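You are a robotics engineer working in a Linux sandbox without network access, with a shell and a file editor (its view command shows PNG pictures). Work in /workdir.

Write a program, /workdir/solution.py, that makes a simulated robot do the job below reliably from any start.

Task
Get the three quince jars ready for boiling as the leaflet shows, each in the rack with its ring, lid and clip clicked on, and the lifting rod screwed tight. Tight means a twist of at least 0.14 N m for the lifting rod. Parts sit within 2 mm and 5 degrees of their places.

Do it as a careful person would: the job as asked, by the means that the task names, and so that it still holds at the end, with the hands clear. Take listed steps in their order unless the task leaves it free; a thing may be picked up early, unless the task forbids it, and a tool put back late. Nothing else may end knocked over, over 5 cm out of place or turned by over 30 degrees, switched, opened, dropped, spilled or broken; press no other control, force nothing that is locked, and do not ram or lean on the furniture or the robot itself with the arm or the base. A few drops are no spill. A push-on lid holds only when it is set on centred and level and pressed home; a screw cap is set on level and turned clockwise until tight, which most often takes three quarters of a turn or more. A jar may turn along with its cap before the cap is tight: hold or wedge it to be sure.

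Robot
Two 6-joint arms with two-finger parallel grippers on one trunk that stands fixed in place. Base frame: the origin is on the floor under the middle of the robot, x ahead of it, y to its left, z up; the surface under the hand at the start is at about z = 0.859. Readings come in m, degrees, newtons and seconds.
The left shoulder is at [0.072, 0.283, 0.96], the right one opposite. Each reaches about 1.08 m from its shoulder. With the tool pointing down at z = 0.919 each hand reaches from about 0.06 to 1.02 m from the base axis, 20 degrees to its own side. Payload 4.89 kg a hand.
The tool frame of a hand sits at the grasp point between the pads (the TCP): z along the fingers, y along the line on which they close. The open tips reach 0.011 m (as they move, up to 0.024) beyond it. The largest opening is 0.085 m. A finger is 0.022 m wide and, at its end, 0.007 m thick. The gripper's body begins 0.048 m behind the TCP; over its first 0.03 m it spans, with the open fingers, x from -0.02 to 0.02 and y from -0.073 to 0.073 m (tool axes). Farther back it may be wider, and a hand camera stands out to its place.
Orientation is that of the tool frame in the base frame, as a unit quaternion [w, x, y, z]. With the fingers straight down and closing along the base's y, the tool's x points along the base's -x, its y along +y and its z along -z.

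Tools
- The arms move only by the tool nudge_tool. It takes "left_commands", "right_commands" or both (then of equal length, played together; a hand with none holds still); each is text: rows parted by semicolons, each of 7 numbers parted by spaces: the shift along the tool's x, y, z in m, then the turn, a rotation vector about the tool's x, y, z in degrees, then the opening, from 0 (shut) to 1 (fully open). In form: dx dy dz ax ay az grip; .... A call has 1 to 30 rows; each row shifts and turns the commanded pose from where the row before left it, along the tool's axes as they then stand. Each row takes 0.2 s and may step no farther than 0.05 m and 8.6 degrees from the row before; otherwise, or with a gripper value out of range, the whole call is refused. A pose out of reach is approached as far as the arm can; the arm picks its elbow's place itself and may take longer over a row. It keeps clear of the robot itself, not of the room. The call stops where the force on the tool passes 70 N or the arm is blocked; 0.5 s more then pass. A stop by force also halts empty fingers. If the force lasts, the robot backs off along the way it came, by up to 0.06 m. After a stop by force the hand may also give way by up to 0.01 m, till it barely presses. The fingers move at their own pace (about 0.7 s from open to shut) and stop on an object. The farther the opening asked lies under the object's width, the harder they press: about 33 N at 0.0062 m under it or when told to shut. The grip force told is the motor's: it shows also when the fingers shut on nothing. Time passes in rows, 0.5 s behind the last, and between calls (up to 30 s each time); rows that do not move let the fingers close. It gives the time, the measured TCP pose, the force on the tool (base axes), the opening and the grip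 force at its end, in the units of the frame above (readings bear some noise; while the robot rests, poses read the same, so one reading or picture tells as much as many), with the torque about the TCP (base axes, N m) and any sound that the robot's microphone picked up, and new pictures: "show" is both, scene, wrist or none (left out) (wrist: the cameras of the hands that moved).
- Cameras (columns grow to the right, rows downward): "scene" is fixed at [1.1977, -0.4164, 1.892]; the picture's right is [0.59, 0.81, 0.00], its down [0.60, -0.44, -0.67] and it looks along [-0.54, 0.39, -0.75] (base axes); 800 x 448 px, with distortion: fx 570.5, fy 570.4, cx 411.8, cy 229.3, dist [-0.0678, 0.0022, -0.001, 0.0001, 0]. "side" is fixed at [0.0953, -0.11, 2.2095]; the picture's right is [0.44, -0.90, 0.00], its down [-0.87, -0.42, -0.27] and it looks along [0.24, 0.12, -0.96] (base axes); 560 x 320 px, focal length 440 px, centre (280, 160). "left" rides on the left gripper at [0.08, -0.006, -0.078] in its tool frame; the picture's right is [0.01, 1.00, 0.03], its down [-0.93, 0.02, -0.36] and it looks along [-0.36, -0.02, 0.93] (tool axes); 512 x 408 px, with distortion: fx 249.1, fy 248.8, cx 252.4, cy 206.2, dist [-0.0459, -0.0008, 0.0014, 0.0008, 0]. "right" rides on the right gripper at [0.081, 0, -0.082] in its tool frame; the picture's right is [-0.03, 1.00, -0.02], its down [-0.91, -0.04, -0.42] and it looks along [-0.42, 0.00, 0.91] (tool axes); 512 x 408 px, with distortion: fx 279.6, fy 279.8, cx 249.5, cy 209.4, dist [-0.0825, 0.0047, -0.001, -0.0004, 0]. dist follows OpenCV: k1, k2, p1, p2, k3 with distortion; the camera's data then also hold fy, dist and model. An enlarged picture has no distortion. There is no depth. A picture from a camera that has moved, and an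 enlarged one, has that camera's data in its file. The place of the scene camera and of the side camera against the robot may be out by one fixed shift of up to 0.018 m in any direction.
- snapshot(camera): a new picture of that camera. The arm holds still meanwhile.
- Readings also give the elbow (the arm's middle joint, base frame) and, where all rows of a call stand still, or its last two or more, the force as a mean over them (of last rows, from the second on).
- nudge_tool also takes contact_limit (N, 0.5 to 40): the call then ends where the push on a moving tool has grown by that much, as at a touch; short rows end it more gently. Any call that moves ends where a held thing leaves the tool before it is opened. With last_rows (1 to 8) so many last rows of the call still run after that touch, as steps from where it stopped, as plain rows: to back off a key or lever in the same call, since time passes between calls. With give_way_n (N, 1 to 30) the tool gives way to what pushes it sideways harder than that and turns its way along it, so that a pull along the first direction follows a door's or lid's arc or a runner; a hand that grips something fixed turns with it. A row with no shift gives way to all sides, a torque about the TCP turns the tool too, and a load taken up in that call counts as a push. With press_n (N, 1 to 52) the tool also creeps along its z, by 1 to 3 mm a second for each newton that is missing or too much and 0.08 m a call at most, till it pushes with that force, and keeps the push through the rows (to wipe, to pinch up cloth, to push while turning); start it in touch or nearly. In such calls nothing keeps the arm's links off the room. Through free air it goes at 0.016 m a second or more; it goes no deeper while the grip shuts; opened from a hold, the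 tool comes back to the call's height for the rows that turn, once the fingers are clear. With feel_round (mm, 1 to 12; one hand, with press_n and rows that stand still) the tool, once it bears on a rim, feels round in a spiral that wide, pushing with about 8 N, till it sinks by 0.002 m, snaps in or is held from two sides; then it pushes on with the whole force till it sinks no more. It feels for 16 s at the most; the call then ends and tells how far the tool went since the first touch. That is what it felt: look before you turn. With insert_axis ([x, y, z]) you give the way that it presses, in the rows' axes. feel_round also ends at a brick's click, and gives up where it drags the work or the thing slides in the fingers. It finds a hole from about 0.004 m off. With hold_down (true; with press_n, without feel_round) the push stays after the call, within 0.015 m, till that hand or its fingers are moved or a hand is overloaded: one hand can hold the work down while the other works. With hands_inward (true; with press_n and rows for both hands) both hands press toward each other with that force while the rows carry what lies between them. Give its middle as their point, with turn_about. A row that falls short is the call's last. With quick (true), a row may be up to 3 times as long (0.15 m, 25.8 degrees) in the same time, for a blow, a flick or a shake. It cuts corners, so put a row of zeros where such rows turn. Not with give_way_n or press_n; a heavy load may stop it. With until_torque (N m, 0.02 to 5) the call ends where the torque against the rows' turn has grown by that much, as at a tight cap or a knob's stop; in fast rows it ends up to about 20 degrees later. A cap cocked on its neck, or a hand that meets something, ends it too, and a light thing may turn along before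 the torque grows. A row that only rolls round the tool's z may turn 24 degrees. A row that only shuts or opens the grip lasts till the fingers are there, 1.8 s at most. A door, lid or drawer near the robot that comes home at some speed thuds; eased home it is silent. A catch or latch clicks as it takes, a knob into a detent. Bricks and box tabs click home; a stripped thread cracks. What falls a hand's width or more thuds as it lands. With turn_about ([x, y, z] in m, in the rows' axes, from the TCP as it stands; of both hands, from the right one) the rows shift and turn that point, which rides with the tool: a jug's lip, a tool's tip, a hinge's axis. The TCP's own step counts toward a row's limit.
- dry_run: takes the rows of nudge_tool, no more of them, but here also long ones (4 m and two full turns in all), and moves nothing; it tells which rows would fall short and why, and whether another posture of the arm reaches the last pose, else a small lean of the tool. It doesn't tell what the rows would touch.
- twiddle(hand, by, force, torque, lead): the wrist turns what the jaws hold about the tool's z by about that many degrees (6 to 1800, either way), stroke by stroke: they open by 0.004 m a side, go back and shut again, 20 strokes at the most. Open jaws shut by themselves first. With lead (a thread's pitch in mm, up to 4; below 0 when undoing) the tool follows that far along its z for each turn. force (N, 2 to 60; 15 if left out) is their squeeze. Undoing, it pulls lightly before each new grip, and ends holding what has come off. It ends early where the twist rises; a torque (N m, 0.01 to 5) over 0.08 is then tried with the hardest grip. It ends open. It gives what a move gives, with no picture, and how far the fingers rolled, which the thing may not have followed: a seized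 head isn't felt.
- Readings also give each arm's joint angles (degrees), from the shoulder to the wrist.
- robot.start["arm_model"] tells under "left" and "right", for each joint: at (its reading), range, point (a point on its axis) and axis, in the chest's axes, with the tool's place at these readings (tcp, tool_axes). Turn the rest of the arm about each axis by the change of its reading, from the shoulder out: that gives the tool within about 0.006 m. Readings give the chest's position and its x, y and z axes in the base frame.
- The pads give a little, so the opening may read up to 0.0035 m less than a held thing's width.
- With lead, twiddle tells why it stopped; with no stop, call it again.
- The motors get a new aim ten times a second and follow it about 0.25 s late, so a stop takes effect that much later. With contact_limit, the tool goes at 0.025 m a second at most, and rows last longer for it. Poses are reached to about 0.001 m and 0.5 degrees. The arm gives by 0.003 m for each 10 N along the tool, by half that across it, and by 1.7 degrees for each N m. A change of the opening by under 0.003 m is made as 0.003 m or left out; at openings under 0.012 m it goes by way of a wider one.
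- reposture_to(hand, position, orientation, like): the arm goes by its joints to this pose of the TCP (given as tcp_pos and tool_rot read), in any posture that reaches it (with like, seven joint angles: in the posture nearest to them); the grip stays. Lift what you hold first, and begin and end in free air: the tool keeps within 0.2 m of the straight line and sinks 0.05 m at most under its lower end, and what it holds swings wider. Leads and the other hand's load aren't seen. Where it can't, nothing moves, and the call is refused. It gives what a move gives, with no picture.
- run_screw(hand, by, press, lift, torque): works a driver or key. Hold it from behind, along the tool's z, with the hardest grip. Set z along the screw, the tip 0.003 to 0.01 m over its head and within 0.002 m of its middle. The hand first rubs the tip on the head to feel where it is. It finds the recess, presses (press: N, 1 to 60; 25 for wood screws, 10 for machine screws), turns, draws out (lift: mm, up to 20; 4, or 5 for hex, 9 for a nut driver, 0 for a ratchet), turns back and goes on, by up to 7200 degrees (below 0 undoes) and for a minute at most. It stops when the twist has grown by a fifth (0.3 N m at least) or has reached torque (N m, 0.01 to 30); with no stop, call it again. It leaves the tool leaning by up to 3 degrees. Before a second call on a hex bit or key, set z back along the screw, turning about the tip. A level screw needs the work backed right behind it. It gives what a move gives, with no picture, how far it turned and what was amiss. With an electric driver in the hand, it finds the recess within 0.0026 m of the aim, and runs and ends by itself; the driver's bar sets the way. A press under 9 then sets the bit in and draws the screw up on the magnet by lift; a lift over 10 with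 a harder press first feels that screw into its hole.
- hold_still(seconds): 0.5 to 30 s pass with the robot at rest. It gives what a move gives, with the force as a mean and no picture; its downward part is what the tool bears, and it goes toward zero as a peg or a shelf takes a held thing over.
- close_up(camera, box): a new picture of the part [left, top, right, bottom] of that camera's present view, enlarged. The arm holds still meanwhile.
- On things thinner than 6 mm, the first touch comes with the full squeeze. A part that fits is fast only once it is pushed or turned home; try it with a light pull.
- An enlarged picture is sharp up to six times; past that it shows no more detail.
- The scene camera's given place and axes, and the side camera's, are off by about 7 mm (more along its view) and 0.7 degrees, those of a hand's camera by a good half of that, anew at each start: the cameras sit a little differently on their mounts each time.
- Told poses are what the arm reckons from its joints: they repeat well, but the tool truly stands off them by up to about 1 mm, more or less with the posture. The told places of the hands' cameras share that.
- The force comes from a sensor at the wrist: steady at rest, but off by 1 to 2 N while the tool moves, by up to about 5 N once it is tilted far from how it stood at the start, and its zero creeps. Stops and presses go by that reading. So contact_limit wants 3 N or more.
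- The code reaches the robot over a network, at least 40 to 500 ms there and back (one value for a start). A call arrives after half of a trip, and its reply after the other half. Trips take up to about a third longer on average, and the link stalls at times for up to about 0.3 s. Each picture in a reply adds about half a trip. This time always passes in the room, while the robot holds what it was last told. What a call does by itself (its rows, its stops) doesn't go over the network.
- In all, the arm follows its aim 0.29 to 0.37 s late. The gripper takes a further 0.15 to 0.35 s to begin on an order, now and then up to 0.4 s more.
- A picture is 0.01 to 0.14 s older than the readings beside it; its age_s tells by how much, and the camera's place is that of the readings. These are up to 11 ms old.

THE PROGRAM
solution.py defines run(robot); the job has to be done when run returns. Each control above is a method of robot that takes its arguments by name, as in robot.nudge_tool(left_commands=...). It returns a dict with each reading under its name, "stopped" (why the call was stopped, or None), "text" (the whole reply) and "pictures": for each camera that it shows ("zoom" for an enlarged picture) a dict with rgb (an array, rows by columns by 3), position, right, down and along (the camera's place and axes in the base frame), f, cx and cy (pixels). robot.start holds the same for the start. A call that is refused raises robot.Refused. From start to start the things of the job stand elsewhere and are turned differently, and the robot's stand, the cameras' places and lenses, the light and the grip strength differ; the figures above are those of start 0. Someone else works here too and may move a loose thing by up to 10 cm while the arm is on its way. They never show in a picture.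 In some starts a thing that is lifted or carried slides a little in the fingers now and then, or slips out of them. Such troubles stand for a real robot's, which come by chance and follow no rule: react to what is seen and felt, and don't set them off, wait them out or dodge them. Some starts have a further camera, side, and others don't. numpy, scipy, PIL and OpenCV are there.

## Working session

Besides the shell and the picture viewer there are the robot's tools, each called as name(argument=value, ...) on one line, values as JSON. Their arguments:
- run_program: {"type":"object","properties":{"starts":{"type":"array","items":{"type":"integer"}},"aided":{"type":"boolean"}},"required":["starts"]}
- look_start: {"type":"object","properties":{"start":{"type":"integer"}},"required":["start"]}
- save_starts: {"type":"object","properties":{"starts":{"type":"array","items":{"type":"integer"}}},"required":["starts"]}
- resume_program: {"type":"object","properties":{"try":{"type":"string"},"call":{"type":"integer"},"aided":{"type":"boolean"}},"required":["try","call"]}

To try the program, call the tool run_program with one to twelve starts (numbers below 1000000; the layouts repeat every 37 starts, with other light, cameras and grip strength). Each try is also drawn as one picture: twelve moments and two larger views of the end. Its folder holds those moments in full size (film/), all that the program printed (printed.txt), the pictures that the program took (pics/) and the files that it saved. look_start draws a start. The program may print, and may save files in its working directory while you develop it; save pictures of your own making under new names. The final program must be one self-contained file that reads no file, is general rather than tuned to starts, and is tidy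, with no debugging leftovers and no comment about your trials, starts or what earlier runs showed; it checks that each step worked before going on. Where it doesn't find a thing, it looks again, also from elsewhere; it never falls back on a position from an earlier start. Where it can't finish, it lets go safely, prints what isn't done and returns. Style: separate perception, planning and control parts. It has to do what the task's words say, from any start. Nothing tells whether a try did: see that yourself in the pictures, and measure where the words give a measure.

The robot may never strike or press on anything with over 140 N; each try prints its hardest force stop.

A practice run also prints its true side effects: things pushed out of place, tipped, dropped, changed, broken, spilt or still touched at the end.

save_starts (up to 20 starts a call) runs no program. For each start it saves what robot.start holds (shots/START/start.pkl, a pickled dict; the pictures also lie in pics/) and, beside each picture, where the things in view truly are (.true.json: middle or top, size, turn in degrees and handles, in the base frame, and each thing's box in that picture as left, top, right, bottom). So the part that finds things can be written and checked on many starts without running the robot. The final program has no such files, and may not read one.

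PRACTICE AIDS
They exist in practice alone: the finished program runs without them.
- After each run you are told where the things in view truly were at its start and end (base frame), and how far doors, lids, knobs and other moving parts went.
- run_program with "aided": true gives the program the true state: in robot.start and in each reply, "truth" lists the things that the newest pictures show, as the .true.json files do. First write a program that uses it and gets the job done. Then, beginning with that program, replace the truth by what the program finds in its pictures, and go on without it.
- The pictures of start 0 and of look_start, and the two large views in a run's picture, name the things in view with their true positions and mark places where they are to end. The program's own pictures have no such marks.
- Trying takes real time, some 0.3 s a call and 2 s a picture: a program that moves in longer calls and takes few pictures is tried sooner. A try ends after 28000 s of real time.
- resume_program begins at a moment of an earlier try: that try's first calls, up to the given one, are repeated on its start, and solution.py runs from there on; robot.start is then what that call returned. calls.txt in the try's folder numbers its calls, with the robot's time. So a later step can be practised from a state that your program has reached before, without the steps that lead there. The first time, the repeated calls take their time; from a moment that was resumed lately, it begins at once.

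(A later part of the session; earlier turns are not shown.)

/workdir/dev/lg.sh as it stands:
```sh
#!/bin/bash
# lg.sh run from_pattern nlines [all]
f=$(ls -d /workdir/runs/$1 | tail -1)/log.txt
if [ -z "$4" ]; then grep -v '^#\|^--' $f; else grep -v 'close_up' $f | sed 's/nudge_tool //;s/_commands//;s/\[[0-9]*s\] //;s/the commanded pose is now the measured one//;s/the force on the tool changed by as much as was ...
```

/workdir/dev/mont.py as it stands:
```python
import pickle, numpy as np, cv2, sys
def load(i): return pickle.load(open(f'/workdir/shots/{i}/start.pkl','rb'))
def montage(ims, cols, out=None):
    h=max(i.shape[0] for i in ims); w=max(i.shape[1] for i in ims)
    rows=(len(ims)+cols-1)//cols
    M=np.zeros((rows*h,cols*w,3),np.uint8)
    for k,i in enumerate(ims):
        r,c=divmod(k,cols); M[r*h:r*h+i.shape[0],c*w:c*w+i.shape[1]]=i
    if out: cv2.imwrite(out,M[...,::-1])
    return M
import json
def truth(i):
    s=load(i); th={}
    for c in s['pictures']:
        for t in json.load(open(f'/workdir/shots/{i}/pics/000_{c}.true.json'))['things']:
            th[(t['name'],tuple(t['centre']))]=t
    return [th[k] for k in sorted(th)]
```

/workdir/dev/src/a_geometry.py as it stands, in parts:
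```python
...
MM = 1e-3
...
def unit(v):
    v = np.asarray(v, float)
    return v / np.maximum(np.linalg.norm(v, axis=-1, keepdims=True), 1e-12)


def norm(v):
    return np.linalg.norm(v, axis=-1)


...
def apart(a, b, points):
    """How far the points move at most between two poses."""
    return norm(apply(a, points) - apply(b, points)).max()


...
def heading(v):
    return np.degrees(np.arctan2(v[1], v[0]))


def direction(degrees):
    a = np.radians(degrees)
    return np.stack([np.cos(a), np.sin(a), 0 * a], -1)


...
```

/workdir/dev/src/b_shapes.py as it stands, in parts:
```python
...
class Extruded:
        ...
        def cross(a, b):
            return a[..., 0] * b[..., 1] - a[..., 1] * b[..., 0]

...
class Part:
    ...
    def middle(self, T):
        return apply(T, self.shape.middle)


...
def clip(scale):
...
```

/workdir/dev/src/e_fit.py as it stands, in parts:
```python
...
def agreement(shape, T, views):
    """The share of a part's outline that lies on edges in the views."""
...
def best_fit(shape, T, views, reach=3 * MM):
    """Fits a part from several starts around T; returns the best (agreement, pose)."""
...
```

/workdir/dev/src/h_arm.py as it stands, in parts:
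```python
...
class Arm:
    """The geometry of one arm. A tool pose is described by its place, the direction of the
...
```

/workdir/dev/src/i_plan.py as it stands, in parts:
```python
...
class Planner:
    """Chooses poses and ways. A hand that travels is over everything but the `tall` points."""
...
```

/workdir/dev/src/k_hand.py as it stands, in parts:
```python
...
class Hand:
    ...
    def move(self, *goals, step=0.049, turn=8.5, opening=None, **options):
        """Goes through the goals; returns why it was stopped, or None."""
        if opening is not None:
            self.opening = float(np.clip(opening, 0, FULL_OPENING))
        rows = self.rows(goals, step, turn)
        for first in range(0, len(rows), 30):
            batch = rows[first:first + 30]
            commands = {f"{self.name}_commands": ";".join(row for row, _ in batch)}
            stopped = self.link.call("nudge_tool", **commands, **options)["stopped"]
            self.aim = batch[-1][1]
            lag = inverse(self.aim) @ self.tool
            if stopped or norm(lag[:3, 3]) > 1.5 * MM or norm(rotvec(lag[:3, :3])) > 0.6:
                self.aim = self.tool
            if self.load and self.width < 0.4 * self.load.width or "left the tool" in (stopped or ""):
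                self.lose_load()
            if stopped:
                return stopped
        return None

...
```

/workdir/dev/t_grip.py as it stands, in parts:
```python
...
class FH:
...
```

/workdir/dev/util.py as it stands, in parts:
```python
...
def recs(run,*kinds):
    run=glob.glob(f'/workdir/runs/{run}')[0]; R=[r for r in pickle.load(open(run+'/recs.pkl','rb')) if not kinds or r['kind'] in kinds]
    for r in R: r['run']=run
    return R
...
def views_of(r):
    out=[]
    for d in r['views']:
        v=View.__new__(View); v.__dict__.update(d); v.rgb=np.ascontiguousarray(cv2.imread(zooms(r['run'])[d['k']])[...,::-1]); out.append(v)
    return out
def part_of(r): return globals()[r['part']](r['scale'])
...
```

```bash
cd /workdir && ls runs | tail -12; grep -h -o "out of reach.*" runs/0*/log.txt | cut -c1-300 | sort | uniq -c | sort -rn | head -20; grep -h -o "STOP: [^|]*" runs/02*/log.txt runs/018*/log.txt | sort | uniq -c
```

```text
018_start25
018_start26
018_start33
019_start26
020_start1
020_start15
020_start25
020_start26
020_start27
020_start3
020_start6
020_start8
      3 out of reach, approached as far as the arm can: row 2 (row 2: the arm would meet the other arm; short by 0.043 m and 3.0 degrees)
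      3 out of reach, approached as far as the arm can: row 2 (row 2: the arm would meet the other arm; short by 0.03 m and 0.0 degrees)
      3 out of reach, approached as far as the arm can: row 1 (row 1: the arm would meet the other arm; short by 0.032 m and 1.0 degrees)
      2 out of reach, approached as far as the arm can: row 12 (row 12: the arm would meet the other arm; short by 0.032 m and 2.0 degrees)
      1 out of reach, approached as far as the arm can: row 9 (row 9: the arm can't take that pose from this posture; short by 0.005 m and 6.0 degrees)
      1 out of reach, approached as far as the arm can: row 7 (row 7: the arm would meet the robot's body; short by 0.003 m and 1.0 degrees)
      1 out of reach, approached as far as the arm can: row 7 (row 7: joint 3 at its end (1 is at the shoulder); short by 0.007 m and 0.0 degrees)
      1 out of reach, approached as far as the arm can: row 6 (row 6: the arm would meet the robot's body; short by 0.004 m and 2.0 degrees)
      1 out of reach, approached as far as the arm can: row 6 (row 6: the arm can't take that pose from this posture; short by 0.004 m and 5.0 degrees)
      1 out of reach, approached as far as the arm can: row 5 (row 5: the arm would meet the robot's body; short by 0.004 m and 1.0 degrees)
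      1 out of reach, approached as far as the arm can: row 4 (row 4: the arm can't take that pose from this posture; short by 0.008 m and 6.0 degrees)
      1 out of reach, approached as far as the arm can: row 30 (row 30: the arm can't take that pose from this posture; short by 0.004 m and 2.0 degrees)
      1 out of reach, approached as far as the arm can: row 3 (row 3: joint 3 at its end (1 is at the shoulder); short by 0.012 m and 0.0 degrees)
      1 out of reach, approached as far as the arm can: row 2 (row 2: the arm would meet the other arm; short by 0.042 m and 7.0 degrees)
      1 out of reach, approached as far as the arm can: row 2 (row 2: the arm would meet the other arm; short by 0.037 m and 2.0 degrees)
      1 out of reach, approached as far as the arm can: row 2 (row 2: the arm would meet the other arm; short by 0.032 m and 2.0 degrees)
      1 out of reach, approached as far as the arm can: row 2 (row 2: the arm would meet the other arm; short by 0.026 m and 8.0 degrees)
      1 out of reach, approached as far as the arm can: row 2 (row 2: the arm would meet the other arm; short by 0.021 m and 5.0 degrees)
      1 out of reach, approached as far as the arm can: row 2 (row 2: the arm would meet the other arm; short by 0.021 m and 0.0 degrees)
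      1 out of reach, approached as far as the arm can: row 2 (row 2: the arm would meet the other arm; short by 0.017 m and 5.0 degrees)
      2 STOP: stopped in row 10 (left hand): the force on the tool changed by as much as was asked; the commanded pose now lies on the row's line, as far along as the tool got
     19 STOP: stopped in row 10 (right hand): the force on the tool changed by as much as was asked; the commanded pose now lies on the row's line, as far along as the tool got
      1 STOP: stopped in row 11 (left hand): the force on the tool changed by as much as was asked; the commanded pose now lies on the row's line, as far along as the tool got
      4 STOP: stopped in row 11 (right hand): the force on the tool changed by as much as was asked; the commanded pose now lies on the row's line, as far along as the tool got
      7 STOP: stopped in row 12 (right hand): the force on the tool changed by as much as was asked; the commanded pose now lies on the row's line, as far along as the tool got
      1 STOP: stopped in row 12 (right hand): the torque grew by the amount asked; the commanded pose is now the measured one
      1 STOP: stopped in row 13 (left hand): the force on the tool changed by as much as was asked; the commanded pose now lies on the row's line, as far along as the tool got
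      5 STOP: stopped in row 13 (right hand): the force on the tool changed by as much as was asked; the commanded pose now lies on the row's line, as far along as the tool got
      9 STOP: stopped in row 14 (right hand): the force on the tool changed by as much as was asked; the commanded pose now lies on the row's line, as far along as the tool got
     28 STOP: stopped in row 15 (left hand): the force on the tool changed by as much as was asked; the commanded pose now lies on the row's line, as far along as the tool got
      6 STOP: stopped in row 15 (right hand): the force on the tool changed by as much as was asked; the commanded pose now lies on the row's line, as far along as the tool got
      5 STOP: stopped in row 16 (left hand): the force on the tool changed by as much as was asked; the commanded pose now lies on the row's line, as far along as the tool got
      2 STOP: stopped in row 21 (left hand): the torque grew by the amount asked; the commanded pose is now the measured one
      1 STOP: stopped in row 23 (left hand): the force on the tool changed by as much as was asked; the commanded pose now lies on the row's line, as far along as the tool got
      5 STOP: stopped in row 23 (right hand): the force on the tool changed by as much as was asked; the commanded pose now lies on the row's line, as far along as the tool got
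      4 STOP: stopped in row 24 (left hand): the force on the tool changed by as much as was asked; the commanded pose now lies on the row's line, as far along as the tool got
     16 STOP: stopped in row 24 (right hand): the force on the tool changed by as much as was asked; the commanded pose now lies on the row's line, as far along as the tool got
      2 STOP: stopped in row 25 (right hand): the force on the tool changed by as much as was asked; the commanded pose now lies on the row's line, as far along as the tool got
      1 STOP: stopped in row 3 (left hand): the force on the tool changed by as much as was asked; the commanded pose now lies on the row's line, as far along as the tool got
      3 STOP: stopped in row 3 (right hand): the force on the tool changed by as much as was asked; the commanded pose now lies on the row's line, as far along as the tool got
      5 STOP: stopped in row 4 (right hand): the force on the tool changed by as much as was asked; the commanded pose now lies on the row's line, as far along as the tool got
      1 STOP: stopped in row 5 (left hand): the force on the tool changed by as much as was asked; the commanded pose now lies on the row's line, as far along as the tool got
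      1 STOP: stopped in row 5 (right hand): the force on the tool changed by as much as was asked; the commanded pose now lies on the row's line, as far along as the tool got
      1 STOP: stopped in row 6 (right hand): the force on the tool changed by as much as was asked; the commanded pose now lies on the row's line, as far along as the tool got
      3 STOP: stopped in row 7 (left hand): the force on the tool changed by as much as was asked; the commanded pose now lies on the row's line, as far along as the tool got
      1 STOP: stopped in row 7 (left hand): the torque grew by the amount asked; the commanded pose is now the measured one
      2 STOP: stopped in row 7 (right hand): the force on the tool changed by as much as was asked; the commanded pose now lies on the row's line, as far along as the tool got
      2 STOP: stopped in row 8 (left hand): the force on the tool changed by as much as was asked; the commanded pose now lies on the row's line, as far along as the tool got
      1 STOP: stopped in row 8 (left hand): the held thing left the tool; the commanded pose is now the measured one
      1 STOP: stopped in row 8 (left hand): the held thing left the tool; the commanded pose is now the measured one 
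      2 STOP: stopped in row 8 (right hand): the held thing left the tool; the commanded pose is now the measured one
      2 STOP: stopped in row 8 (right hand): the torque grew by the amount asked; the commanded pose is now the measured one
     10 STOP: stopped in row 9 (left hand): the force on the tool changed by as much as was asked; the commanded pose now lies on the row's line, as far along as the tool got
     26 STOP: stopped in row 9 (right hand): the force on the tool changed by as much as was asked; the commanded pose now lies on the row's line, as far along as the tool got
      7 STOP: the twist at the wrist rose to the torque asked for 
```

```bash
cd /workdir && for r in runs/020_*; do echo $r; cat $r/printed.txt | cut -c1-150 | head -20; done; grep -h -o " | .*" runs/020*/log.txt | sed 's/[-0-9.]\+/N/g' | cut -c1-200| sort | uniq -c | sort -rn | head -30
```

```text
runs/020_start1
Trying again: the ring does not go down on its seat.
Trying again: the ring does not go down on its seat.
Trying again: the ring needs a new grip.
Trying again: the ring does not go down on its seat.
Trying again: the ring does not go down on its seat.
Trying again: the ring needs a new grip.
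Trying again: the ring does not go down on its seat.
Trying again: the ring does not go down on its seat.
Giving up: too many tries have failed.
Not fitted: ring, ring, ring, lid, lid, lid, clip, clip, clip, rod
runs/020_start15
Trying again: the clip does not go down over the lid.
Trying again: the left hand has no free way.
All three jars are closed in the rack, and the lifting rod is tight.
runs/020_start25
All three jars are closed in the rack, and the lifting rod is tight.
runs/020_start26
All three jars are closed in the rack, and the lifting rod is tight.
runs/020_start27
Trying again: the lid slipped out of the fingers.
Trying again: the clip slipped out of the fingers.
Trying again: there is no room to grip the clip.
Trying again: there is no room to grip the clip.
Trying again: the clip is no longer where it was.
Trying again: there is no room to grip the clip.
Giving up: no loose clip is to be seen.
Not fitted: clip, rod
runs/020_start3
Trying again: the lid slipped out of the fingers.
Trying again: the clip did not come between the fingers as planned.
Trying again: the clip did not come between the fingers as planned.
Trying again: the clip needs a new grip.
Trying again: the clip did not come between the fingers as planned.
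All three jars are closed in the rack, and the lifting rod is tight.
runs/020_start6
Trying again: the ring does not keep still in the fingers.
Trying again: the clip slipped out of the fingers.
All three jars are closed in the rack, and the lifting rod is tight.
runs/020_start8
Trying again: the jar is no longer where it was.
Trying again: the rod could not be reached.
All three jars are closed in the rack, and the lifting rod is tight.
     66  | place at [N, N, N] tilt N yaw N ERR [N, N, N] true tilt N yaw N
     20  | heard: snap
     16  | left hand out of reach, approached as far as the arm can: row N (row N: the arm would meet the other arm; short by N m and N degrees)
     12  | fingers rolled: N / strokes: N
      8  | right hand out of reach, approached as far as the arm can: row N (row N: the arm would meet the other arm; short by N m and N degrees)
      6  | left hand out of reach, approached as far as the arm can: row N (row N: the arm can't take that pose from this posture; short by N m and N degrees)
      6  | fingers rolled: N / strokes: N / stopped: the twist at the wrist rose to the torque asked for
      3  | left hand out of reach, approached as far as the arm can: row N (row N: the arm would meet the robot's body; short by N m and N degrees)
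      1  | heard: thud
```

```bash
cd /workdir && grep "out of reach" runs/020*/log.txt | sed 's/runs\/020_//;s/\/log.txt//;s/\[[0-9]*s\] //;s/nudge_tool //;s/_commands//;s/F=.*ff=[0-9.]*//;s/hand out of reach, approached as far as the arm can: row [0-9]*//' | cut -c1-200
```

```text
start15:#576 t=1035.2 {'right': 13} p=[0.4399, -0.001, 1.1973]  | right  (row 12: the arm would meet the other arm; short by 0.032 m and 2.0 degrees)
start15:#582 t=1041.9 {'left': 3, 'contact_limit': 4} p=[0.604, 0.064, 1.0667]  | left  (row 1: the arm would meet the other arm; short by 0.041 m and 0.0 degrees)
start15:#583 t=1043.2 {'right': 3} p=[0.44, 0.0003, 1.1971]  | right  (row 2: the arm would meet the other arm; short by 0.032 m and 2.0 degrees)
start15:#588 t=1048.7 {'left': 2} p=[0.6039, 0.064, 1.0668]  | left  (row 1: the arm would meet the other arm; short by 0.026 m and 0.0 degrees)
start15:#589 t=1049.8 {'left': 1} p=[0.6039, 0.064, 1.0668]  | left  (row 1: the arm would meet the other arm; short by 0.032 m and 1.0 degrees)
start15:#590 t=1050.9 {'left': 1} p=[0.6039, 0.064, 1.0668]  | left  (row 1: the arm would meet the other arm; short by 0.032 m and 1.0 degrees)
start15:#591 t=1052.0 {'left': 1} p=[0.6039, 0.064, 1.0668]  | left  (row 1: the arm would meet the other arm; short by 0.032 m and 1.0 degrees)
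start15:#597 t=1075.7 {'right': 13} p=[0.4376, -0.0011, 1.1965]  | right  (row 12: the arm would meet the other arm; short by 0.032 m and 2.0 degrees)
start15:#604 t=1085.6 {'right': 4} p=[0.4392, 0.0104, 1.1777]  | right  (row 2: the arm would meet the other arm; short by 0.011 m and 0.0 degrees)
start15:#615 t=1105.5 {'right': 12} p=[0.4384, 0.0033, 1.1787]  | right  (row 2: the arm would meet the other arm; short by 0.037 m and 2.0 degrees)
start15:#616 t=1107.7 {'left': 23} p=[0.6015, 0.0382, 1.0226]  | left  (row 2: the arm would meet the other arm; short by 0.03 m and 0.0 degrees)
start15:#618 t=1109.4 {'left': 19} p=[0.6015, 0.0382, 1.0226]  | left  (row 2: the arm would meet the other arm; short by 0.042 m and 7.0 degrees)
start15:#620 t=1111.1 {'left': 23} p=[0.6015, 0.0382, 1.0226]  | left  (row 2: the arm would meet the other arm; short by 0.03 m and 0.0 degrees)
start15:#622 t=1113.3 {'right': 12} p=[0.4384, 0.0036, 1.1785]  | right  (row 2: the arm would meet the other arm; short by 0.043 m and 3.0 degrees)
start15:#623 t=1114.6 {'left': 14} p=[0.6015, 0.0382, 1.0226]  | left  (row 2: the arm would meet the other arm; short by 0.026 m and 8.0 degrees)
start15:#625 t=1116.3 {'left': 24} p=[0.6015, 0.0382, 1.0226]  | left  (row 2: the arm would meet the other arm; short by 0.017 m and 5.0 degrees)
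start15:#627 t=1118.0 {'left': 22} p=[0.6015, 0.0382, 1.0226]  | left  (row 2: the arm would meet the other arm; short by 0.021 m and 5.0 degrees)
start15:#629 t=1120.1 {'right': 12} p=[0.4384, 0.0036, 1.1785]  | right  (row 2: the arm would meet the other arm; short by 0.043 m and 3.0 degrees)
start15:#630 t=1121.5 {'right': 12} p=[0.4384, 0.0036, 1.1785]  | right  (row 2: the arm would meet the other arm; short by 0.043 m and 3.0 degrees)
start15:#631 t=1122.8 {'left': 16} p=[0.6015, 0.0382, 1.0226]  | left  (row 2: the arm would meet the other arm; short by 0.003 m and 7.0 degrees)
start15:#641 t=1143.5 {'left': 30} p=[0.6178, 0.0382, 1.016]  | left  (row 2: the arm would meet the other arm; short by 0.021 m and 0.0 degrees)
start15:#642 t=1144.6 {'left': 5} p=[0.6177, 0.0377, 1.016]  | left  (row 1: the arm would meet the other arm; short by 0.007 m and 5.0 degrees)
start15:#644 t=1146.3 {'left': 8} p=[0.6177, 0.0378, 1.016]  | left  (row 2: the arm would meet the other arm; short by 0.007 m and 7.0 degrees)
start15:#646 t=1149.1 {'left': 28} p=[0.6177, 0.0378, 1.016]  | left  (row 2: the arm would meet the other arm; short by 0.03 m and 0.0 degrees)
start27:#1810 t=3168.2 {'left': 17} p=[0.1646, 0.2583, 1.0889]  | left  (row 9: the arm can't take that pose from this posture; short by 0.005 m and 6.0 degrees)
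start27:#1815 t=3183.8 {'left': 30} p=[0.127, 0.2434, 1.1116]  | left  (row 30: the arm can't take that pose from this posture; short by 0.004 m and 2.0 degrees)
start27:#1816 t=3184.7 {'left': 10} p=[0.1275, 0.2431, 1.1115]  | left  (row 1: the arm can't take that pose from this posture; short by 0.005 m and 5.0 degrees)
start27:#1821 t=3200.0 {'left': 7} p=[0.128, 0.2219, 1.0981]  | left  (row 2: the arm can't take that pose from this posture; short by 0.005 m and 5.0 degrees)
start27:#1827 t=3217.3 {'left': 7} p=[0.1294, 0.2031, 1.089]  | left  (row 6: the arm can't take that pose from this posture; short by 0.004 m and 5.0 degrees)
start27:#1833 t=3235.1 {'left': 18} p=[0.1276, 0.2487, 1.0915]  | left  (row 4: the arm can't take that pose from this posture; short by 0.008 m and 6.0 degrees)
start27:#1839 t=3252.5 {'left': 12} p=[0.2133, 0.265, 1.0992]  | left  (row 7: the arm would meet the robot's body; short by 0.003 m and 1.0 degrees)
start27:#1845 t=3271.1 {'left': 9} p=[0.2503, 0.2852, 1.1009]  | left  (row 6: the arm would meet the robot's body; short by 0.004 m and 2.0 degrees)
start27:#1869 t=3342.1 {'left': 13} p=[0.245, 0.296, 1.1021]  | left  (row 5: the arm would meet the robot's body; short by 0.004 m and 1.0 degrees)
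```

```bash
cd /workdir && W=150 dev/lg.sh 020_start15 '^#57[0-9] ' 120 all | sed 's/F=.*w=/w=/;s/hand out of reach.*arm would/.. /' | grep -v '^-- rack' | head -100
```

```text
#571 t=1020.0 {'left': 3,'contact_limit': 4} p=[0.6132,0.2779,0.9465] w=0.0256 ff=0.1
#572 t=1022.1 {'left': 6,'contact_limit': 4} p=[0.6087,0.275,0.9361] w=0.0256 ff=0.0
#573 t=1023.8 {'left': 1} p=[0.6088,0.2751,0.9362] w=0.0112 ff=41.9
#574 t=1026.5 {'left': 9} p=[0.609,0.2752,1.0723] w=0.0112 ff=41.9
-- placing left 0.4662 180
-- placing right 0.3671 0
-- placing left 0.4662 180
#575 t=1031.9 {'left': 20} p=[0.6033,0.0633,1.0723] w=0.0112 ff=41.5
#576 t=1035.2 {'right': 13} p=[0.4399,-0.001,1.1973] w=0.0852 ff=0.1 | right hand out of reach,approached as far
== held score 0.67 [0.52,0.66] d [-0.8,-0.2,-0.0] [-0.2,0.2,-0.4] tilt 1 yaw 85 ERR [0.6,0.3,-1.4] true tilt 0 yaw 84
#581 t=1040.8 {'left': 1} p=[0.6043,0.064,1.0721] w=0.0112 ff=41.8
#582 t=1041.9 {'left': 3,'contact_limit': 4} p=[0.604,0.064,1.0667] w=0.0112 ff=41.7 | left hand out of reach,app
#583 t=1043.2 {'right': 3} p=[0.44,0.0003,1.1971] w=0.0852 ff=0.0 | right hand out of reach,approached as far as
== held score 0.70 [0.56,0.68] d [0.5,-0.0,0.0] [0.9,-0.3,0.7] tilt 1 yaw 84 ERR [0.8,-0.1,-0.7] true tilt 0 yaw 84
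#588 t=1048.7 {'left': 2} p=[0.6039,0.064,1.0668] w=0.0112 ff=41.6 | left hand out of reach,approached as far as 
#589 t=1049.8 {'left': 1} p=[0.6039,0.064,1.0668] w=0.0112 ff=41.9 | left hand out of reach,approached as far as 
#590 t=1050.9 {'left': 1} p=[0.6039,0.064,1.0668] w=0.0112 ff=42.3 | left hand out of reach,approached as far as 
#591 t=1052.0 {'left': 1} p=[0.6039,0.064,1.0668] w=0.0112 ff=41.8 | left hand out of reach,approached as far as 
#592 t=1058.9 {'left': 30,'contact_limit': 4} p=[0.6039,0.064,1.0668] w=0.0112 ff=41.7
#593 t=1065.6 {'left': 29,'contact_limit': 4} p=[0.6039,0.064,1.0668] w=0.0112 ff=42.0
== lowered,high by 85.6
!! SETBACK the clip does not go down over the lid
#594 t=1067.1 {'left': 3} p=[0.6038,0.0642,1.0765] w=0.0112 ff=41.9
== clip 0 call 594 cpu 130
-- placing left 0.4645 180
-- placing right 0.3692 0
#595 t=1070.7 {'right': 12} p=[0.4213,-0.4197,1.2174] w=0.0852 ff=0.0
-- placing left 0.4645 180
#596 t=1072.4 {'left': 3} p=[0.603,0.0636,1.0729] w=0.0112 ff=42.0
#597 t=1075.7 {'right': 13} p=[0.4376,-0.0011,1.1965] w=0.0852 ff=0.0 | right hand out of reach,approached as far
== held score 0.69 [0.57,0.66] d [-0.5,0.1,-0.2] [-1.2,0.3,-0.8] tilt 1 yaw 85 ERR [0.3,0.6,-0.5] true tilt 0 yaw 84
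#602 t=1081.1 {'left': 1} p=[0.6041,0.0639,1.0735] w=0.0112 ff=41.2
#603 t=1084.3 {'left': 3,'contact_limit': 4} p=[0.6037,0.0642,1.0163] w=0.0112 ff=41.4
#604 t=1085.6 {'right': 4} p=[0.4392,0.0104,1.1777] w=0.0852 ff=0.1 | right hand out of reach,approached as far as
== held score 0.65 [0.56,0.6] d [0.8,0.2,0.4] [0.3,-0.1,0.2] tilt 1 yaw 85 ERR [0.4,0.6,-1.0] true tilt 1 yaw 84
#609 t=1091.3 {'left': 1} p=[0.6032,0.0633,1.0142] w=0.0112 ff=41.7
#610 t=1097.0 {'left': 24,'contact_limit': 4} p=[0.603,0.0632,0.9825] w=0.0112 ff=42.1 STOP: stopped in row 24 (le
== lowered,high by 1.4
#611 t=1098.9 {'left': 5,'press_n': 15,'insert_axis': [-0.4705181000431108,0.014423620328702536,0.8822724503850466]} p=[0.6031,0.0628,0.9807] F=[0.3,1
#612 t=1101.0 {'left': 1} p=[0.603,0.0627,0.9808] w=0.0252 ff=0.0
#613 t=1102.7 {'left': 4} p=[0.6012,0.0432,1.0135] w=0.0252 ff=0.1
#614 t=1104.2 {'left': 3} p=[0.6014,0.0382,1.0227] w=0.0252 ff=0.1
== clip 1 call 614 cpu 136
== inspect left clip [0.365,0.4659,0.8849]
#615 t=1105.5 {'right': 12} p=[0.4384,0.0033,1.1787] w=0.0852 ff=0.1 | right hand out of reach,approached as fa
#616 t=1107.7 {'left': 23} p=[0.6015,0.0382,1.0226] w=0.0852 ff=0.0 | left hand out of reach,approached as far as
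#618 t=1109.4 {'left': 19} p=[0.6015,0.0382,1.0226] w=0.0852 ff=0.0 | left hand out of reach,approached as far as
#620 t=1111.1 {'left': 23} p=[0.6015,0.0382,1.0226] w=0.0852 ff=0.1 | left hand out of reach,approached as far as
== nothing there
== inspect left clip [0.6398,0.3937,0.8842]
#622 t=1113.3 {'right': 12} p=[0.4384,0.0036,1.1785] w=0.0852 ff=0.0 | right hand out of reach,approached as far
#623 t=1114.6 {'left': 14} p=[0.6015,0.0382,1.0226] w=0.0852 ff=0.0 | left hand out of reach,approached as far as
#625 t=1116.3 {'left': 24} p=[0.6015,0.0382,1.0226] w=0.0852 ff=0.1 | left hand out of reach,approached as far as
#627 t=1118.0 {'left': 22} p=[0.6015,0.0382,1.0226] w=0.0852 ff=0.0 | left hand out of reach,approached as far as
== nothing there
== inspect left clip [0.5275,0.0378,0.8826]
#629 t=1120.1 {'right': 12} p=[0.4384,0.0036,1.1785] w=0.0852 ff=0.0 | right hand out of reach,approached as far as
== nothing there
== inspect left clip [0.6009,0.0776,0.8815]
#630 t=1121.5 {'right': 12} p=[0.4384,0.0036,1.1785] w=0.0852 ff=0.0 | right hand out of reach,approached as far as 
#631 t=1122.8 {'left': 16} p=[0.6015,0.0382,1.0226] w=0.0852 ff=0.1 | left hand out of reach,approached as far as
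#633 t=1127.3 {'left': 16} p=[0.6706,0.0772,1.0531] w=0.0852 ff=0.1
#635 t=1129.5 {'left': 4} p=[0.6149,0.1275,1.0533] w=0.0852 ff=0.0
#637 t=1133.8 {'left': 11} p=[0.6493,0.166,1.0064] w=0.0852 ff=0.1
#639 t=1140.8 {'left': 28} p=[0.6176,0.0222,1.0063] w=0.0852 ff=0.0
== seen clip score 0.40 [0.46,0.49,0.31,0.3,0.31] col 1.00 tilt 148 yaw 87 ERR [64.0,36.8,-56.9] true tilt 0 yaw 84
#641 t=1143.5 {'left': 30} p=[0.6178,0.0382,1.016] w=0.0852 ff=0.0 | left hand out of reach,approached as far as 
#642 t=1144.6 {'left': 5} p=[0.6177,0.0377,1.016] w=0.0852 ff=0.1 | left hand out of reach,approached as far as th
#644 t=1146.3 {'left': 8} p=[0.6177,0.0378,1.016] w=0.0852 ff=0.0 | left hand out of reach,approached as far as t
== seen clip score 0.35 [0.31,0.4,0.31,0.3,0.31] col 1.00 tilt 14 yaw 107 ERR [-33.0,33.7,-63.4] true tilt 0 yaw 84
#646 t=1149.1 {'left': 28} p=[0.6177,0.0378,1.016] w=0.0852 ff=0.0 | left hand out of reach,approached as far as t
#648 t=1151.0 {'left': 3} p=[0.6398,0.0301,1.0385] w=0.0852 ff=0.1
== seen clip score 0.37 [0.36,0.34,0.22,0.37,0.36] col 1.00 tilt 69 yaw 68 ERR [84.8,15.8,-22.1] true tilt 0 yaw 84
#650 t=1159.8 {'left': 30} p=[0.525,0.1697,1.2081] w=0.0852 ff=0.1
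#651 t=1162.1 {'left': 7} p=[0.5197,0.1749,1.0069] w=0.0852 ff=0.1
!! SETBACK the left hand has no free way
== clip 1 call 652 cpu 142
#653 t=1167.2 {'left': 18} p=[0.4201,0.4204,1.2183] w=0.0852 ff=0.1
#654 t=1169.5 {'right': 7} p=[0.4674,0.0286,1.0754] w=0.0852 ff=0.0
#656 t=1171.6 {'right': 4} p=[0.4172,-0.0314,1.0756] w=0.0852 ff=0.0
#658 t=1173.7 {'right': 4} p=[0.4667,-0.091,1.0757] w=0.0852 ff=0.0
#660 t=1175.8 {'right': 4} p=[0.417,-0.1515,1.075] w=0.0852 ff=0.1
#662 t=1178.0 {'right': 4} p=[0.467,-0.2114,1.0749] w=0.0852 ff=0.1
#664 t=1180.1 {'right': 4} p=[0.417,-0.2706,1.0747] w=0.0852 ff=0.2
#666 t=1182.2 {'right': 4} p=[0.4672,-0.333,1.0758] w=0.0852 ff=0.1
#668 t=1184.3 {'right': 4} p=[0.417,-0.3924,1.0759] w=0.0852 ff=0.1
#670 t=1187.0 {'right': 7} p=[0.6066,-0.3929,1.0755] w=0.0852 ff=0.2
#672 t=1189.1 {'right': 4} p=[0.557,-0.3321,1.0752] w=0.0852 ff=0.0
#674 t=1191.2 {'right': 4} p=[0.6068,-0.2729,1.0752] w=0.0852 ff=0.1
#676 t=1193.3 {'right': 4} p=[0.5572,-0.2125,1.0754] w=0.0852 ff=0.0
#678 t=1195.5 {'right': 4} p=[0.6068,-0.1525,1.0748] w=0.0852 ff=0.0
#680 t=1197.6 {'right': 4} p=[0.557,-0.0926,1.0754] w=0.0852 ff=0.0
#682 t=1199.7 {'right': 4} p=[0.6076,-0.0329,1.075] w=0.0852 ff=0.0
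#684 t=1201.8 {'right': 4} p=[0.5566,0.0282,1.0763] w=0.0852 ff=0.1
#686 t=1204.3 {'right': 6} p=[0.7176,0.0087,1.0726] w=0.0852 ff=0.0
#688 t=1206.4 {'right': 4} p=[0.6961,-0.0313,1.0763] w=0.0852 ff=0.1
#690 t=1208.5 {'right': 4} p=[0.747,-0.0919,1.1059] w=0.0852 ff=0.1
#692 t=1210.7 {'right': 4} p=[0.6968,-0.1522,1.0758] w=0.0852 ff=0.0
#694 t=1212.8 {'right': 4} p=[0.7297,-0.2171,1.075] w=0.0852 ff=0.0
#696 t=1214.9 {'right': 4} p=[0.6968,-0.272,1.0762] w=0.0852 ff=0.1
```

```bash
cd /workdir && cat dev/util.py dev/t_grip.py | cut -c1-260; python3 -c "
import pickle,numpy as np
s=pickle.load(open('shots/0/start.pkl','rb'))
for h in ('left','right'):
    m=s['arm_model'][h]; print(h); 
    for k in m: print(k,np.round(m[k],3).tolist())
print(s['left_elbow'],s['right_elbow'],s['chest position'])
"
```

```text
import sys,time,pickle,glob,json; sys.path.insert(0,'/workdir'); sys.path.insert(0,'/workdir/dev')
from mont import *
for _f in sorted(glob.glob('/workdir/dev/src/*.py')): exec(compile(open(_f).read(),_f,'exec'))
np.set_printoptions(precision=3,suppress=True,linewidth=160)
def mk(d):
    v=View.__new__(View); v.__dict__.update(d)
    if v.rgb.ndim<3: v.rgb=cv2.imdecode(v.rgb,1)
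    return v
def data(run):
    d=pickle.load(open(f'/workdir/runs/{run}/data.pkl','rb'))
    return {k:([mk(x) for x in v] if isinstance(v,list) and v and isinstance(v[0],dict) and 'rgb' in v[0] else v) for k,v in d.items()}
def rect(v,T,xr,yr,res=0.1,grid=5,s=1):
    gx=np.arange(xr[0],xr[1],res); gy=np.arange(yr[1],yr[0],-res); X,Y=np.meshgrid(gx,gy)
    uv=v.project(apply(T,np.stack([X,Y,0*X],-1)*MM*s)).astype(np.float32)
    im=cv2.remap(v.rgb,uv[...,0],uv[...,1],cv2.INTER_CUBIC)
    for x in np.arange(np.ceil(xr[0]/grid)*grid,xr[1],grid):
        c=int(round((x-xr[0])/res)); im[::4,c]=(255,255,0); cv2.putText(im,str(int(x)),(c,12),0,0.35,(255,0,0),1)
    for y in np.arange(np.ceil(yr[0]/grid+.01)*grid,yr[1],grid):
        c=int(round((yr[1]-y)/res)); im[c,::4]=(255,255,0); cv2.putText(im,str(int(y)),(0,c),0,0.35,(255,0,0),1)
    return im
def pic(f):
    p=json.load(open(f[:-4]+'.json')); p['rgb']=cv2.imread(f)[...,::-1]; return p
def show(ims,cols,sc=1,flip=False,out='m'):
    montage([np.ascontiguousarray(cv2.resize(i[::-1,::-1] if flip else i,None,fx=sc,fy=sc,interpolation=cv2.INTER_AREA if sc<1 else cv2.INTER_CUBIC)) for i in ims],cols,f'/workdir/view/{out}.png')
RUNS=[r.split('/')[-1] for r in sorted(glob.glob('/workdir/runs/013_*'))]
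def overlay(v,shape,T,rad=.05,size=256,col=(255,0,255),text=None,others=()):
    m=apply(T,shape.middle); c=v.project(m); h=rad/v.pixel_size(m); k=size/(2*h)
    A=np.array([[k,0,-k*(c[0]-h)],[0,k,-k*(c[1]-h)]]); im=cv2.warpAffine(v.rgb,A,(size,size),flags=cv2.INTER_CUBIC)
    for sh,TT,cl in ((shape,T,col),*others):
        if cl is None: continue
        p,_=seen_outline(sh,TT,v)
        for q in v.project(p)*k+A[:,2]:
            x,y=int(round(q[0])),int(round(q[1]))
            if 0<=x<size and 0<=y<size: im[y,x]=cl; im[y:y+(size>200)+1,x]=cl
    if text: cv2.putText(im,text,(2,12),0,.42,(0,0,0),3); cv2.putText(im,text,(2,12),0,.42,(255,255,0),1)
    return im
def recs(run,*kinds):
    run=glob.glob(f'/workdir/runs/{run}')[0]; R=[r for r in pickle.load(open(run+'/recs.pkl','rb')) if not kinds or r['kind'] in kinds]
    for r in R: r['run']=run
    return R
import functools
@functools.cache
def zooms(run): return sorted(glob.glob(run+'/pics/*zoom.png'),key=lambda f:int(f.split('/')[-1].split('_')[0]))
def views_of(r):
    out=[]
    for d in r['views']:
        v=View.__new__(View); v.__dict__.update(d); v.rgb=np.ascontiguousarray(cv2.imread(zooms(r['run'])[d['k']])[...,::-1]); out.append(v)
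    return out
def part_of(r): return globals()[r['part']](r['scale'])
def dots(v,P,col=(255,0,255),im=None):
    im=v.rgb.copy() if im is None else im
    for q in v.project(P): cv2.circle(im,(int(np.clip(q[0],-9,9999)),int(np.clip(q[1],-9,9999))),1,col,-1)
    return im
import sys; sys.path.insert(0,'/workdir/dev')
from util import *
class FH:
    def __init__(s,name,n=0):
        st=load(n); s.name=name; s.arm=Arm(st['arm_model'][name],np.array(st['chest position'])); s.side=1 if name=='left' else -1; s.load=None; s.width=.085
    boxes=Hand.boxes
def setup(run,n=None):
    R=recs(run); S=[r for r in R if r['kind']=='sighting' and (n is None or r['n']<=n)][-1]; st=[r for r in R if r['kind']=='state' and r['n']<=S['n']][-1]
    P=Planner(); P.table=S['table']; P.tall=st['tall']; return S,st,P,part_of(S)
left
at [-5.14, -7.22, 0.0, 95.06, 87.81, 90.0, -5.09]
range [[-170.0, 170.0], [-95.0, 112.0], [0.0, 0.0], [2.0, 164.0], [-66.0, 273.0], [-170.0, 170.0], [-175.0, 175.0]]
point [[0.06, 0.42, 0.0], [0.072, 0.283, 0.0], [0.072, 0.283, 0.0], [0.007, 0.408, 0.422], [0.398, 0.443, 0.436], [0.409, 0.317, 0.436], [0.508, 0.326, 0.336]]
axis [[0.0, 0.0, -1.0], [-0.09, 0.996, 0.0], [0.0, 0.0, 0.0], [-0.09, 0.996, 0.0], [0.09, -0.996, 0.0], [0.996, 0.09, -0.0], [0.0, 0.0, 1.0]]Traceback (most recent call last):
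  File "<string>", line 6, in <module>
    for k in m: print(k,np.round(m[k],3).tolist())
                        ~~~~~~~~^^^^^^^^
    return _wrapfunc(a, 'round', decimals=decimals, out=out)
    return _wrapit(obj, method, *args, **kwds)
    result = getattr(arr, method)(*args, **kwds)
numpy._core._exceptions._UFuncOutputCastingError: Cannot cast ufunc 'multiply' output from dtype('float64') to dtype('bool') with casting rule 'same_kind'
```

```bash
cd /workdir && cat > dev/t_arms.py <<'E'
import sys; sys.path.insert(0,'/workdir/dev')
from t_grip import *
def spine(arm,T):
    place,fingers=T[:3,3],T[:3,2]
    centre = place - fingers * arm.hand_length - arm.base
    swing = np.degrees(np.arcsin(np.clip(arm.offset / norm(centre[:2]), -1, 1)))
    across = direction(heading(centre) - swing + 90)
    link = unit(np.cross(fingers, across))
    knee=centre-link*arm.wrist_link; end=knee-across*arm.offset
    elbow=end/2+unit(np.cross(end,across))*np.sqrt(max(arm.length**2-end@end,0))/2
    C=np.array([across*arm.offset,elbow+across*arm.offset,elbow,end,knee,centre,centre+fingers*.1])+arm.base
    return [a+(b-a)*np.linspace(0,1,12)[:,None] for a,b in zip(C,C[1:])]
N=['upper','elbow','fore','w1','w2','w3']
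for run in sorted(glob.glob('/workdir/runs/020_*')+glob.glob('/workdir/runs/018_*')):
    n=int(run.split('start')[1]); H=[FH(h,n) for h in('left','right')]; out={}
    for r in recs(run.split('/')[-1],'held','seated'):
        v=r['views'][-1]; A,B=v['blockers'][0][0],v['blockers'][1][0]
        if (A[:3,3]-A[:3,2]*.242)[1]<(B[:3,3]-B[:3,2]*.242)[1]: A,B=B,A
        if n==15 and 575<r['n']<612 and A[0,3]<.5: A,B=B,A
        a,b=spine(H[0].arm,A),spine(H[1].arm,B)
        D=np.array([[norm(x[:,None]-y).min() for y in b] for x in a]); i,j=np.unravel_index(D.argmin(),D.shape)
        out[r['n']]=(round(D.min(),3),N[i],N[j])
    print(run[-11:],[(k,float(v[0]),*v[1:]) for k,v in sorted(out.items(),key=lambda e:e[1])[:5]])
E
python3 dev/t_arms.py
```

```text
018_start15 [(720, 0.195, 'w3', 'w1'), (727, 0.196, 'w3', 'w1'), (781, 0.209, 'w3', 'w1'), (788, 0.209, 'w3', 'w1'), (485, 0.225, 'w3', 'w3')]
018_start25 [(203, 0.235, 'w2', 'w3'), (213, 0.236, 'w3', 'w3'), (238, 0.237, 'w2', 'w3'), (245, 0.237, 'w2', 'w3'), (254, 0.237, 'w3', 'w3')]
018_start26 [(489, 0.166, 'w3', 'w1'), (482, 0.174, 'w3', 'w1'), (325, 0.175, 'w3', 'w1'), (332, 0.176, 'w3', 'w1'), (405, 0.177, 'w3', 'w1')]
018_start33 [(352, 0.207, 'w3', 'w1'), (419, 0.208, 'w3', 'w1'), (426, 0.213, 'w3', 'w1'), (342, 0.214, 'w3', 'w1'), (394, 0.214, 'w3', 'w1')]
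/020_start1 [(277, 0.241, 'w2', 'w3'), (235, 0.242, 'w2', 'w3'), (420, 0.242, 'w3', 'w2'), (293, 0.242, 'w3', 'w3'), (284, 0.243, 'w2', 'w3')]
020_start15 [(580, 0.131, 'w1', 'w3'), (601, 0.133, 'w1', 'w3'), (587, 0.134, 'w1', 'w3'), (608, 0.145, 'w1', 'w3'), (849, 0.195, 'w3', 'w1')]
020_start25 [(618, 0.183, 'w3', 'w1'), (625, 0.183, 'w3', 'w1'), (675, 0.185, 'w3', 'w1'), (682, 0.187, 'w3', 'w1'), (736, 0.196, 'w3', 'w1')]
020_start26 [(489, 0.172, 'w3', 'w1'), (408, 0.175, 'w3', 'w1'), (496, 0.175, 'w3', 'w1'), (415, 0.176, 'w3', 'w1'), (505, 0.176, 'w3', 'w1')]
020_start27 [(831, 0.2, 'w3', 'w1'), (824, 0.205, 'w3', 'w1'), (886, 0.215, 'w3', 'w1'), (892, 0.215, 'w3', 'w1'), (879, 0.216, 'w3', 'w1')]
/020_start3 [(420, 0.203, 'w3', 'w2'), (431, 0.207, 'w3', 'w2'), (463, 0.21, 'w3', 'w2'), (475, 0.21, 'w3', 'w2'), (329, 0.214, 'w3', 'w2')]
/020_start6 [(649, 0.202, 'w3', 'w1'), (781, 0.205, 'w3', 'w1'), (788, 0.205, 'w3', 'w1'), (642, 0.206, 'w3', 'w1'), (730, 0.214, 'w3', 'w1')]
/020_start8 [(752, 0.185, 'w3', 'w1'), (627, 0.187, 'w3', 'w1'), (745, 0.188, 'w3', 'w1'), (634, 0.19, 'w3', 'w1'), (694, 0.196, 'w3', 'w1')]
```

```bash
cd /workdir
cat > dev/t_ho.py <<'E'
import sys; sys.path.insert(0,'/workdir/dev')
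from util import *
for run in sorted(glob.glob('/workdir/runs/020_*')+glob.glob('/workdir/runs/018_*')):
    for r in recs(run.split('/')[-1],'held'):
        if len(r['views'])<3 or not r['true']: continue
        p=part_of(r); V=views_of(r); T=r['T']; c=np.array(r['true']['centre'])
        s0=agreement(p.shape,T,V[:-1]); s1,T1=best_fit(p.shape,T,V[:-1])
        print(run[-11:],r['n'],p.name,f"joint {r['score']:.2f} taker {s0:.2f}->{s1:.2f} giver {agreement(p.shape,T,V[-1:]):.2f}->{agreement(p.shape,T1,V[-1:]):.2f} err {norm(p.middle(T)-c)/MM:.1f} -> {norm(p.middle(T1)-c)/MM:.1f} moved {apart(T,T1,p.shape.cloud)/MM:.1f}")
E
python3 dev/t_ho.py
```

```text
018_start15 706 clip joint 0.84 taker 0.84->0.84 giver 0.78->0.72 err 0.9 -> 0.8 moved 0.6
018_start15 766 clip joint 0.78 taker 0.74->0.84 giver 0.80->0.47 err 0.6 -> 0.8 moved 1.4
018_start25 280 jar joint 0.80 taker 0.85->0.85 giver 0.38->0.31 err 0.6 -> 0.8 moved 0.4
018_start33 761 clip joint 0.77 taker 0.74->0.86 giver 0.74->0.38 err 0.8 -> 1.2 moved 1.8
018_start33 856 clip joint 0.78 taker 0.77->0.84 giver 0.72->0.43 err 0.3 -> 0.9 moved 1.6
018_start33 914 clip joint 0.82 taker 0.82->0.89 giver 0.77->0.47 err 1.0 -> 1.6 moved 1.0
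018_start33 970 rod joint 0.75 taker 0.75->0.76 giver 0.62->0.54 err 0.9 -> 1.4 moved 2.0
018_start33 988 rod joint 0.58 taker 0.54->0.56 giver 0.59->0.50 err 0.6 -> 1.0 moved 1.4
020_start15 777 clip joint 0.82 taker 0.81->0.83 giver 0.77->0.34 err 2.4 -> 1.1 moved 2.0
020_start15 835 clip joint 0.83 taker 0.81->0.84 giver 0.80->0.64 err 0.8 -> 0.8 moved 0.6
020_start25 280 jar joint 0.81 taker 0.85->0.85 giver 0.42->0.38 err 0.6 -> 0.6 moved 0.3
020_start25 602 clip joint 0.85 taker 0.83->0.83 giver 0.80->0.46 err 1.0 -> 1.2 moved 1.5
020_start25 661 clip joint 0.82 taker 0.81->0.83 giver 0.77->0.55 err 0.2 -> 1.1 moved 1.3
020_start25 714 clip joint 0.79 taker 0.78->0.78 giver 0.73->0.51 err 0.7 -> 1.2 moved 1.4
020_start25 775 rod joint 0.61 taker 0.61->0.61 giver 0.42->0.41 err 0.7 -> 0.6 moved 0.2
020_start26 659 clip joint 0.87 taker 0.87->0.89 giver 0.80->0.58 err 1.0 -> 0.8 moved 1.7
020_start26 836 clip joint 0.85 taker 0.86->0.86 giver 0.65->0.63 err 1.1 -> 1.2 moved 0.3
020_start26 894 rod joint 0.74 taker 0.75->0.74 giver 0.48->0.47 err 1.2 -> 1.5 moved 0.9
020_start26 914 rod joint 0.61 taker 0.57->0.56 giver 0.61->0.59 err 2.0 -> 2.2 moved 0.3
020_start27 280 jar joint 0.77 taker 0.82->0.82 giver 0.46->0.42 err 0.6 -> 0.8 moved 0.5
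020_start27 810 clip joint 0.78 taker 0.80->0.84 giver 0.48->0.15 err 0.5 -> 1.6 moved 2.7
020_start27 865 clip joint 0.82 taker 0.83->0.89 giver 0.75->0.21 err 1.5 -> 0.9 moved 2.6
/020_start3 652 clip joint 0.69 taker 0.68->0.88 giver 0.68->0.09 err 2.9 -> 2.8 moved 4.1
/020_start3 661 clip joint 0.60 taker 0.65->0.84 giver 0.49->0.09 err 7.4 -> 2.7 moved 9.8
/020_start3 677 clip joint 0.60 taker 0.64->0.85 giver 0.49->0.09 err 7.9 -> 2.5 moved 10.2
/020_start3 718 clip joint 0.80 taker 0.85->0.86 giver 0.66->0.63 err 2.9 -> 3.1 moved 0.5
/020_start3 811 clip joint 0.65 taker 0.73->0.83 giver 0.51->0.20 err 4.3 -> 2.5 moved 5.1
/020_start3 890 clip joint 0.81 taker 0.82->0.85 giver 0.72->0.48 err 2.4 -> 2.9 moved 1.4
/020_start3 949 rod joint 0.66 taker 0.70->0.70 giver 0.44->0.32 err 2.2 -> 2.6 moved 0.6
/020_start3 965 rod joint 0.61 taker 0.56->0.61 giver 0.67->0.27 err 3.5 -> 1.2 moved 3.4
/020_start6 628 clip joint 0.77 taker 0.75->0.84 giver 0.74->0.23 err 1.1 -> 2.0 moved 2.7
/020_start6 708 clip joint 0.73 taker 0.65->0.83 giver 0.79->0.18 err 1.0 -> 2.5 moved 2.4
/020_start6 764 clip joint 0.78 taker 0.72->0.85 giver 0.77->0.36 err 0.8 -> 2.3 moved 2.0
/020_start6 827 rod joint 0.56 taker 0.54->0.61 giver 0.52->0.07 err 1.6 -> 4.9 moved 5.9
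/020_start6 836 rod joint 0.57 taker 0.56->0.58 giver 0.51->0.09 err 2.0 -> 5.0 moved 6.0
/020_start8 610 clip joint 0.75 taker 0.75->0.85 giver 0.68->0.33 err 2.2 -> 2.0 moved 3.7
/020_start8 671 clip joint 0.81 taker 0.80->0.85 giver 0.77->0.75 err 2.0 -> 2.0 moved 0.7
/020_start8 730 clip joint 0.77 taker 0.70->0.78 giver 0.78->0.25 err 1.7 -> 1.1 moved 2.4
/020_start8 805 rod joint 0.62 taker 0.61->0.63 giver 0.52->0.17 err 1.1 -> 4.3 moved 4.6
```

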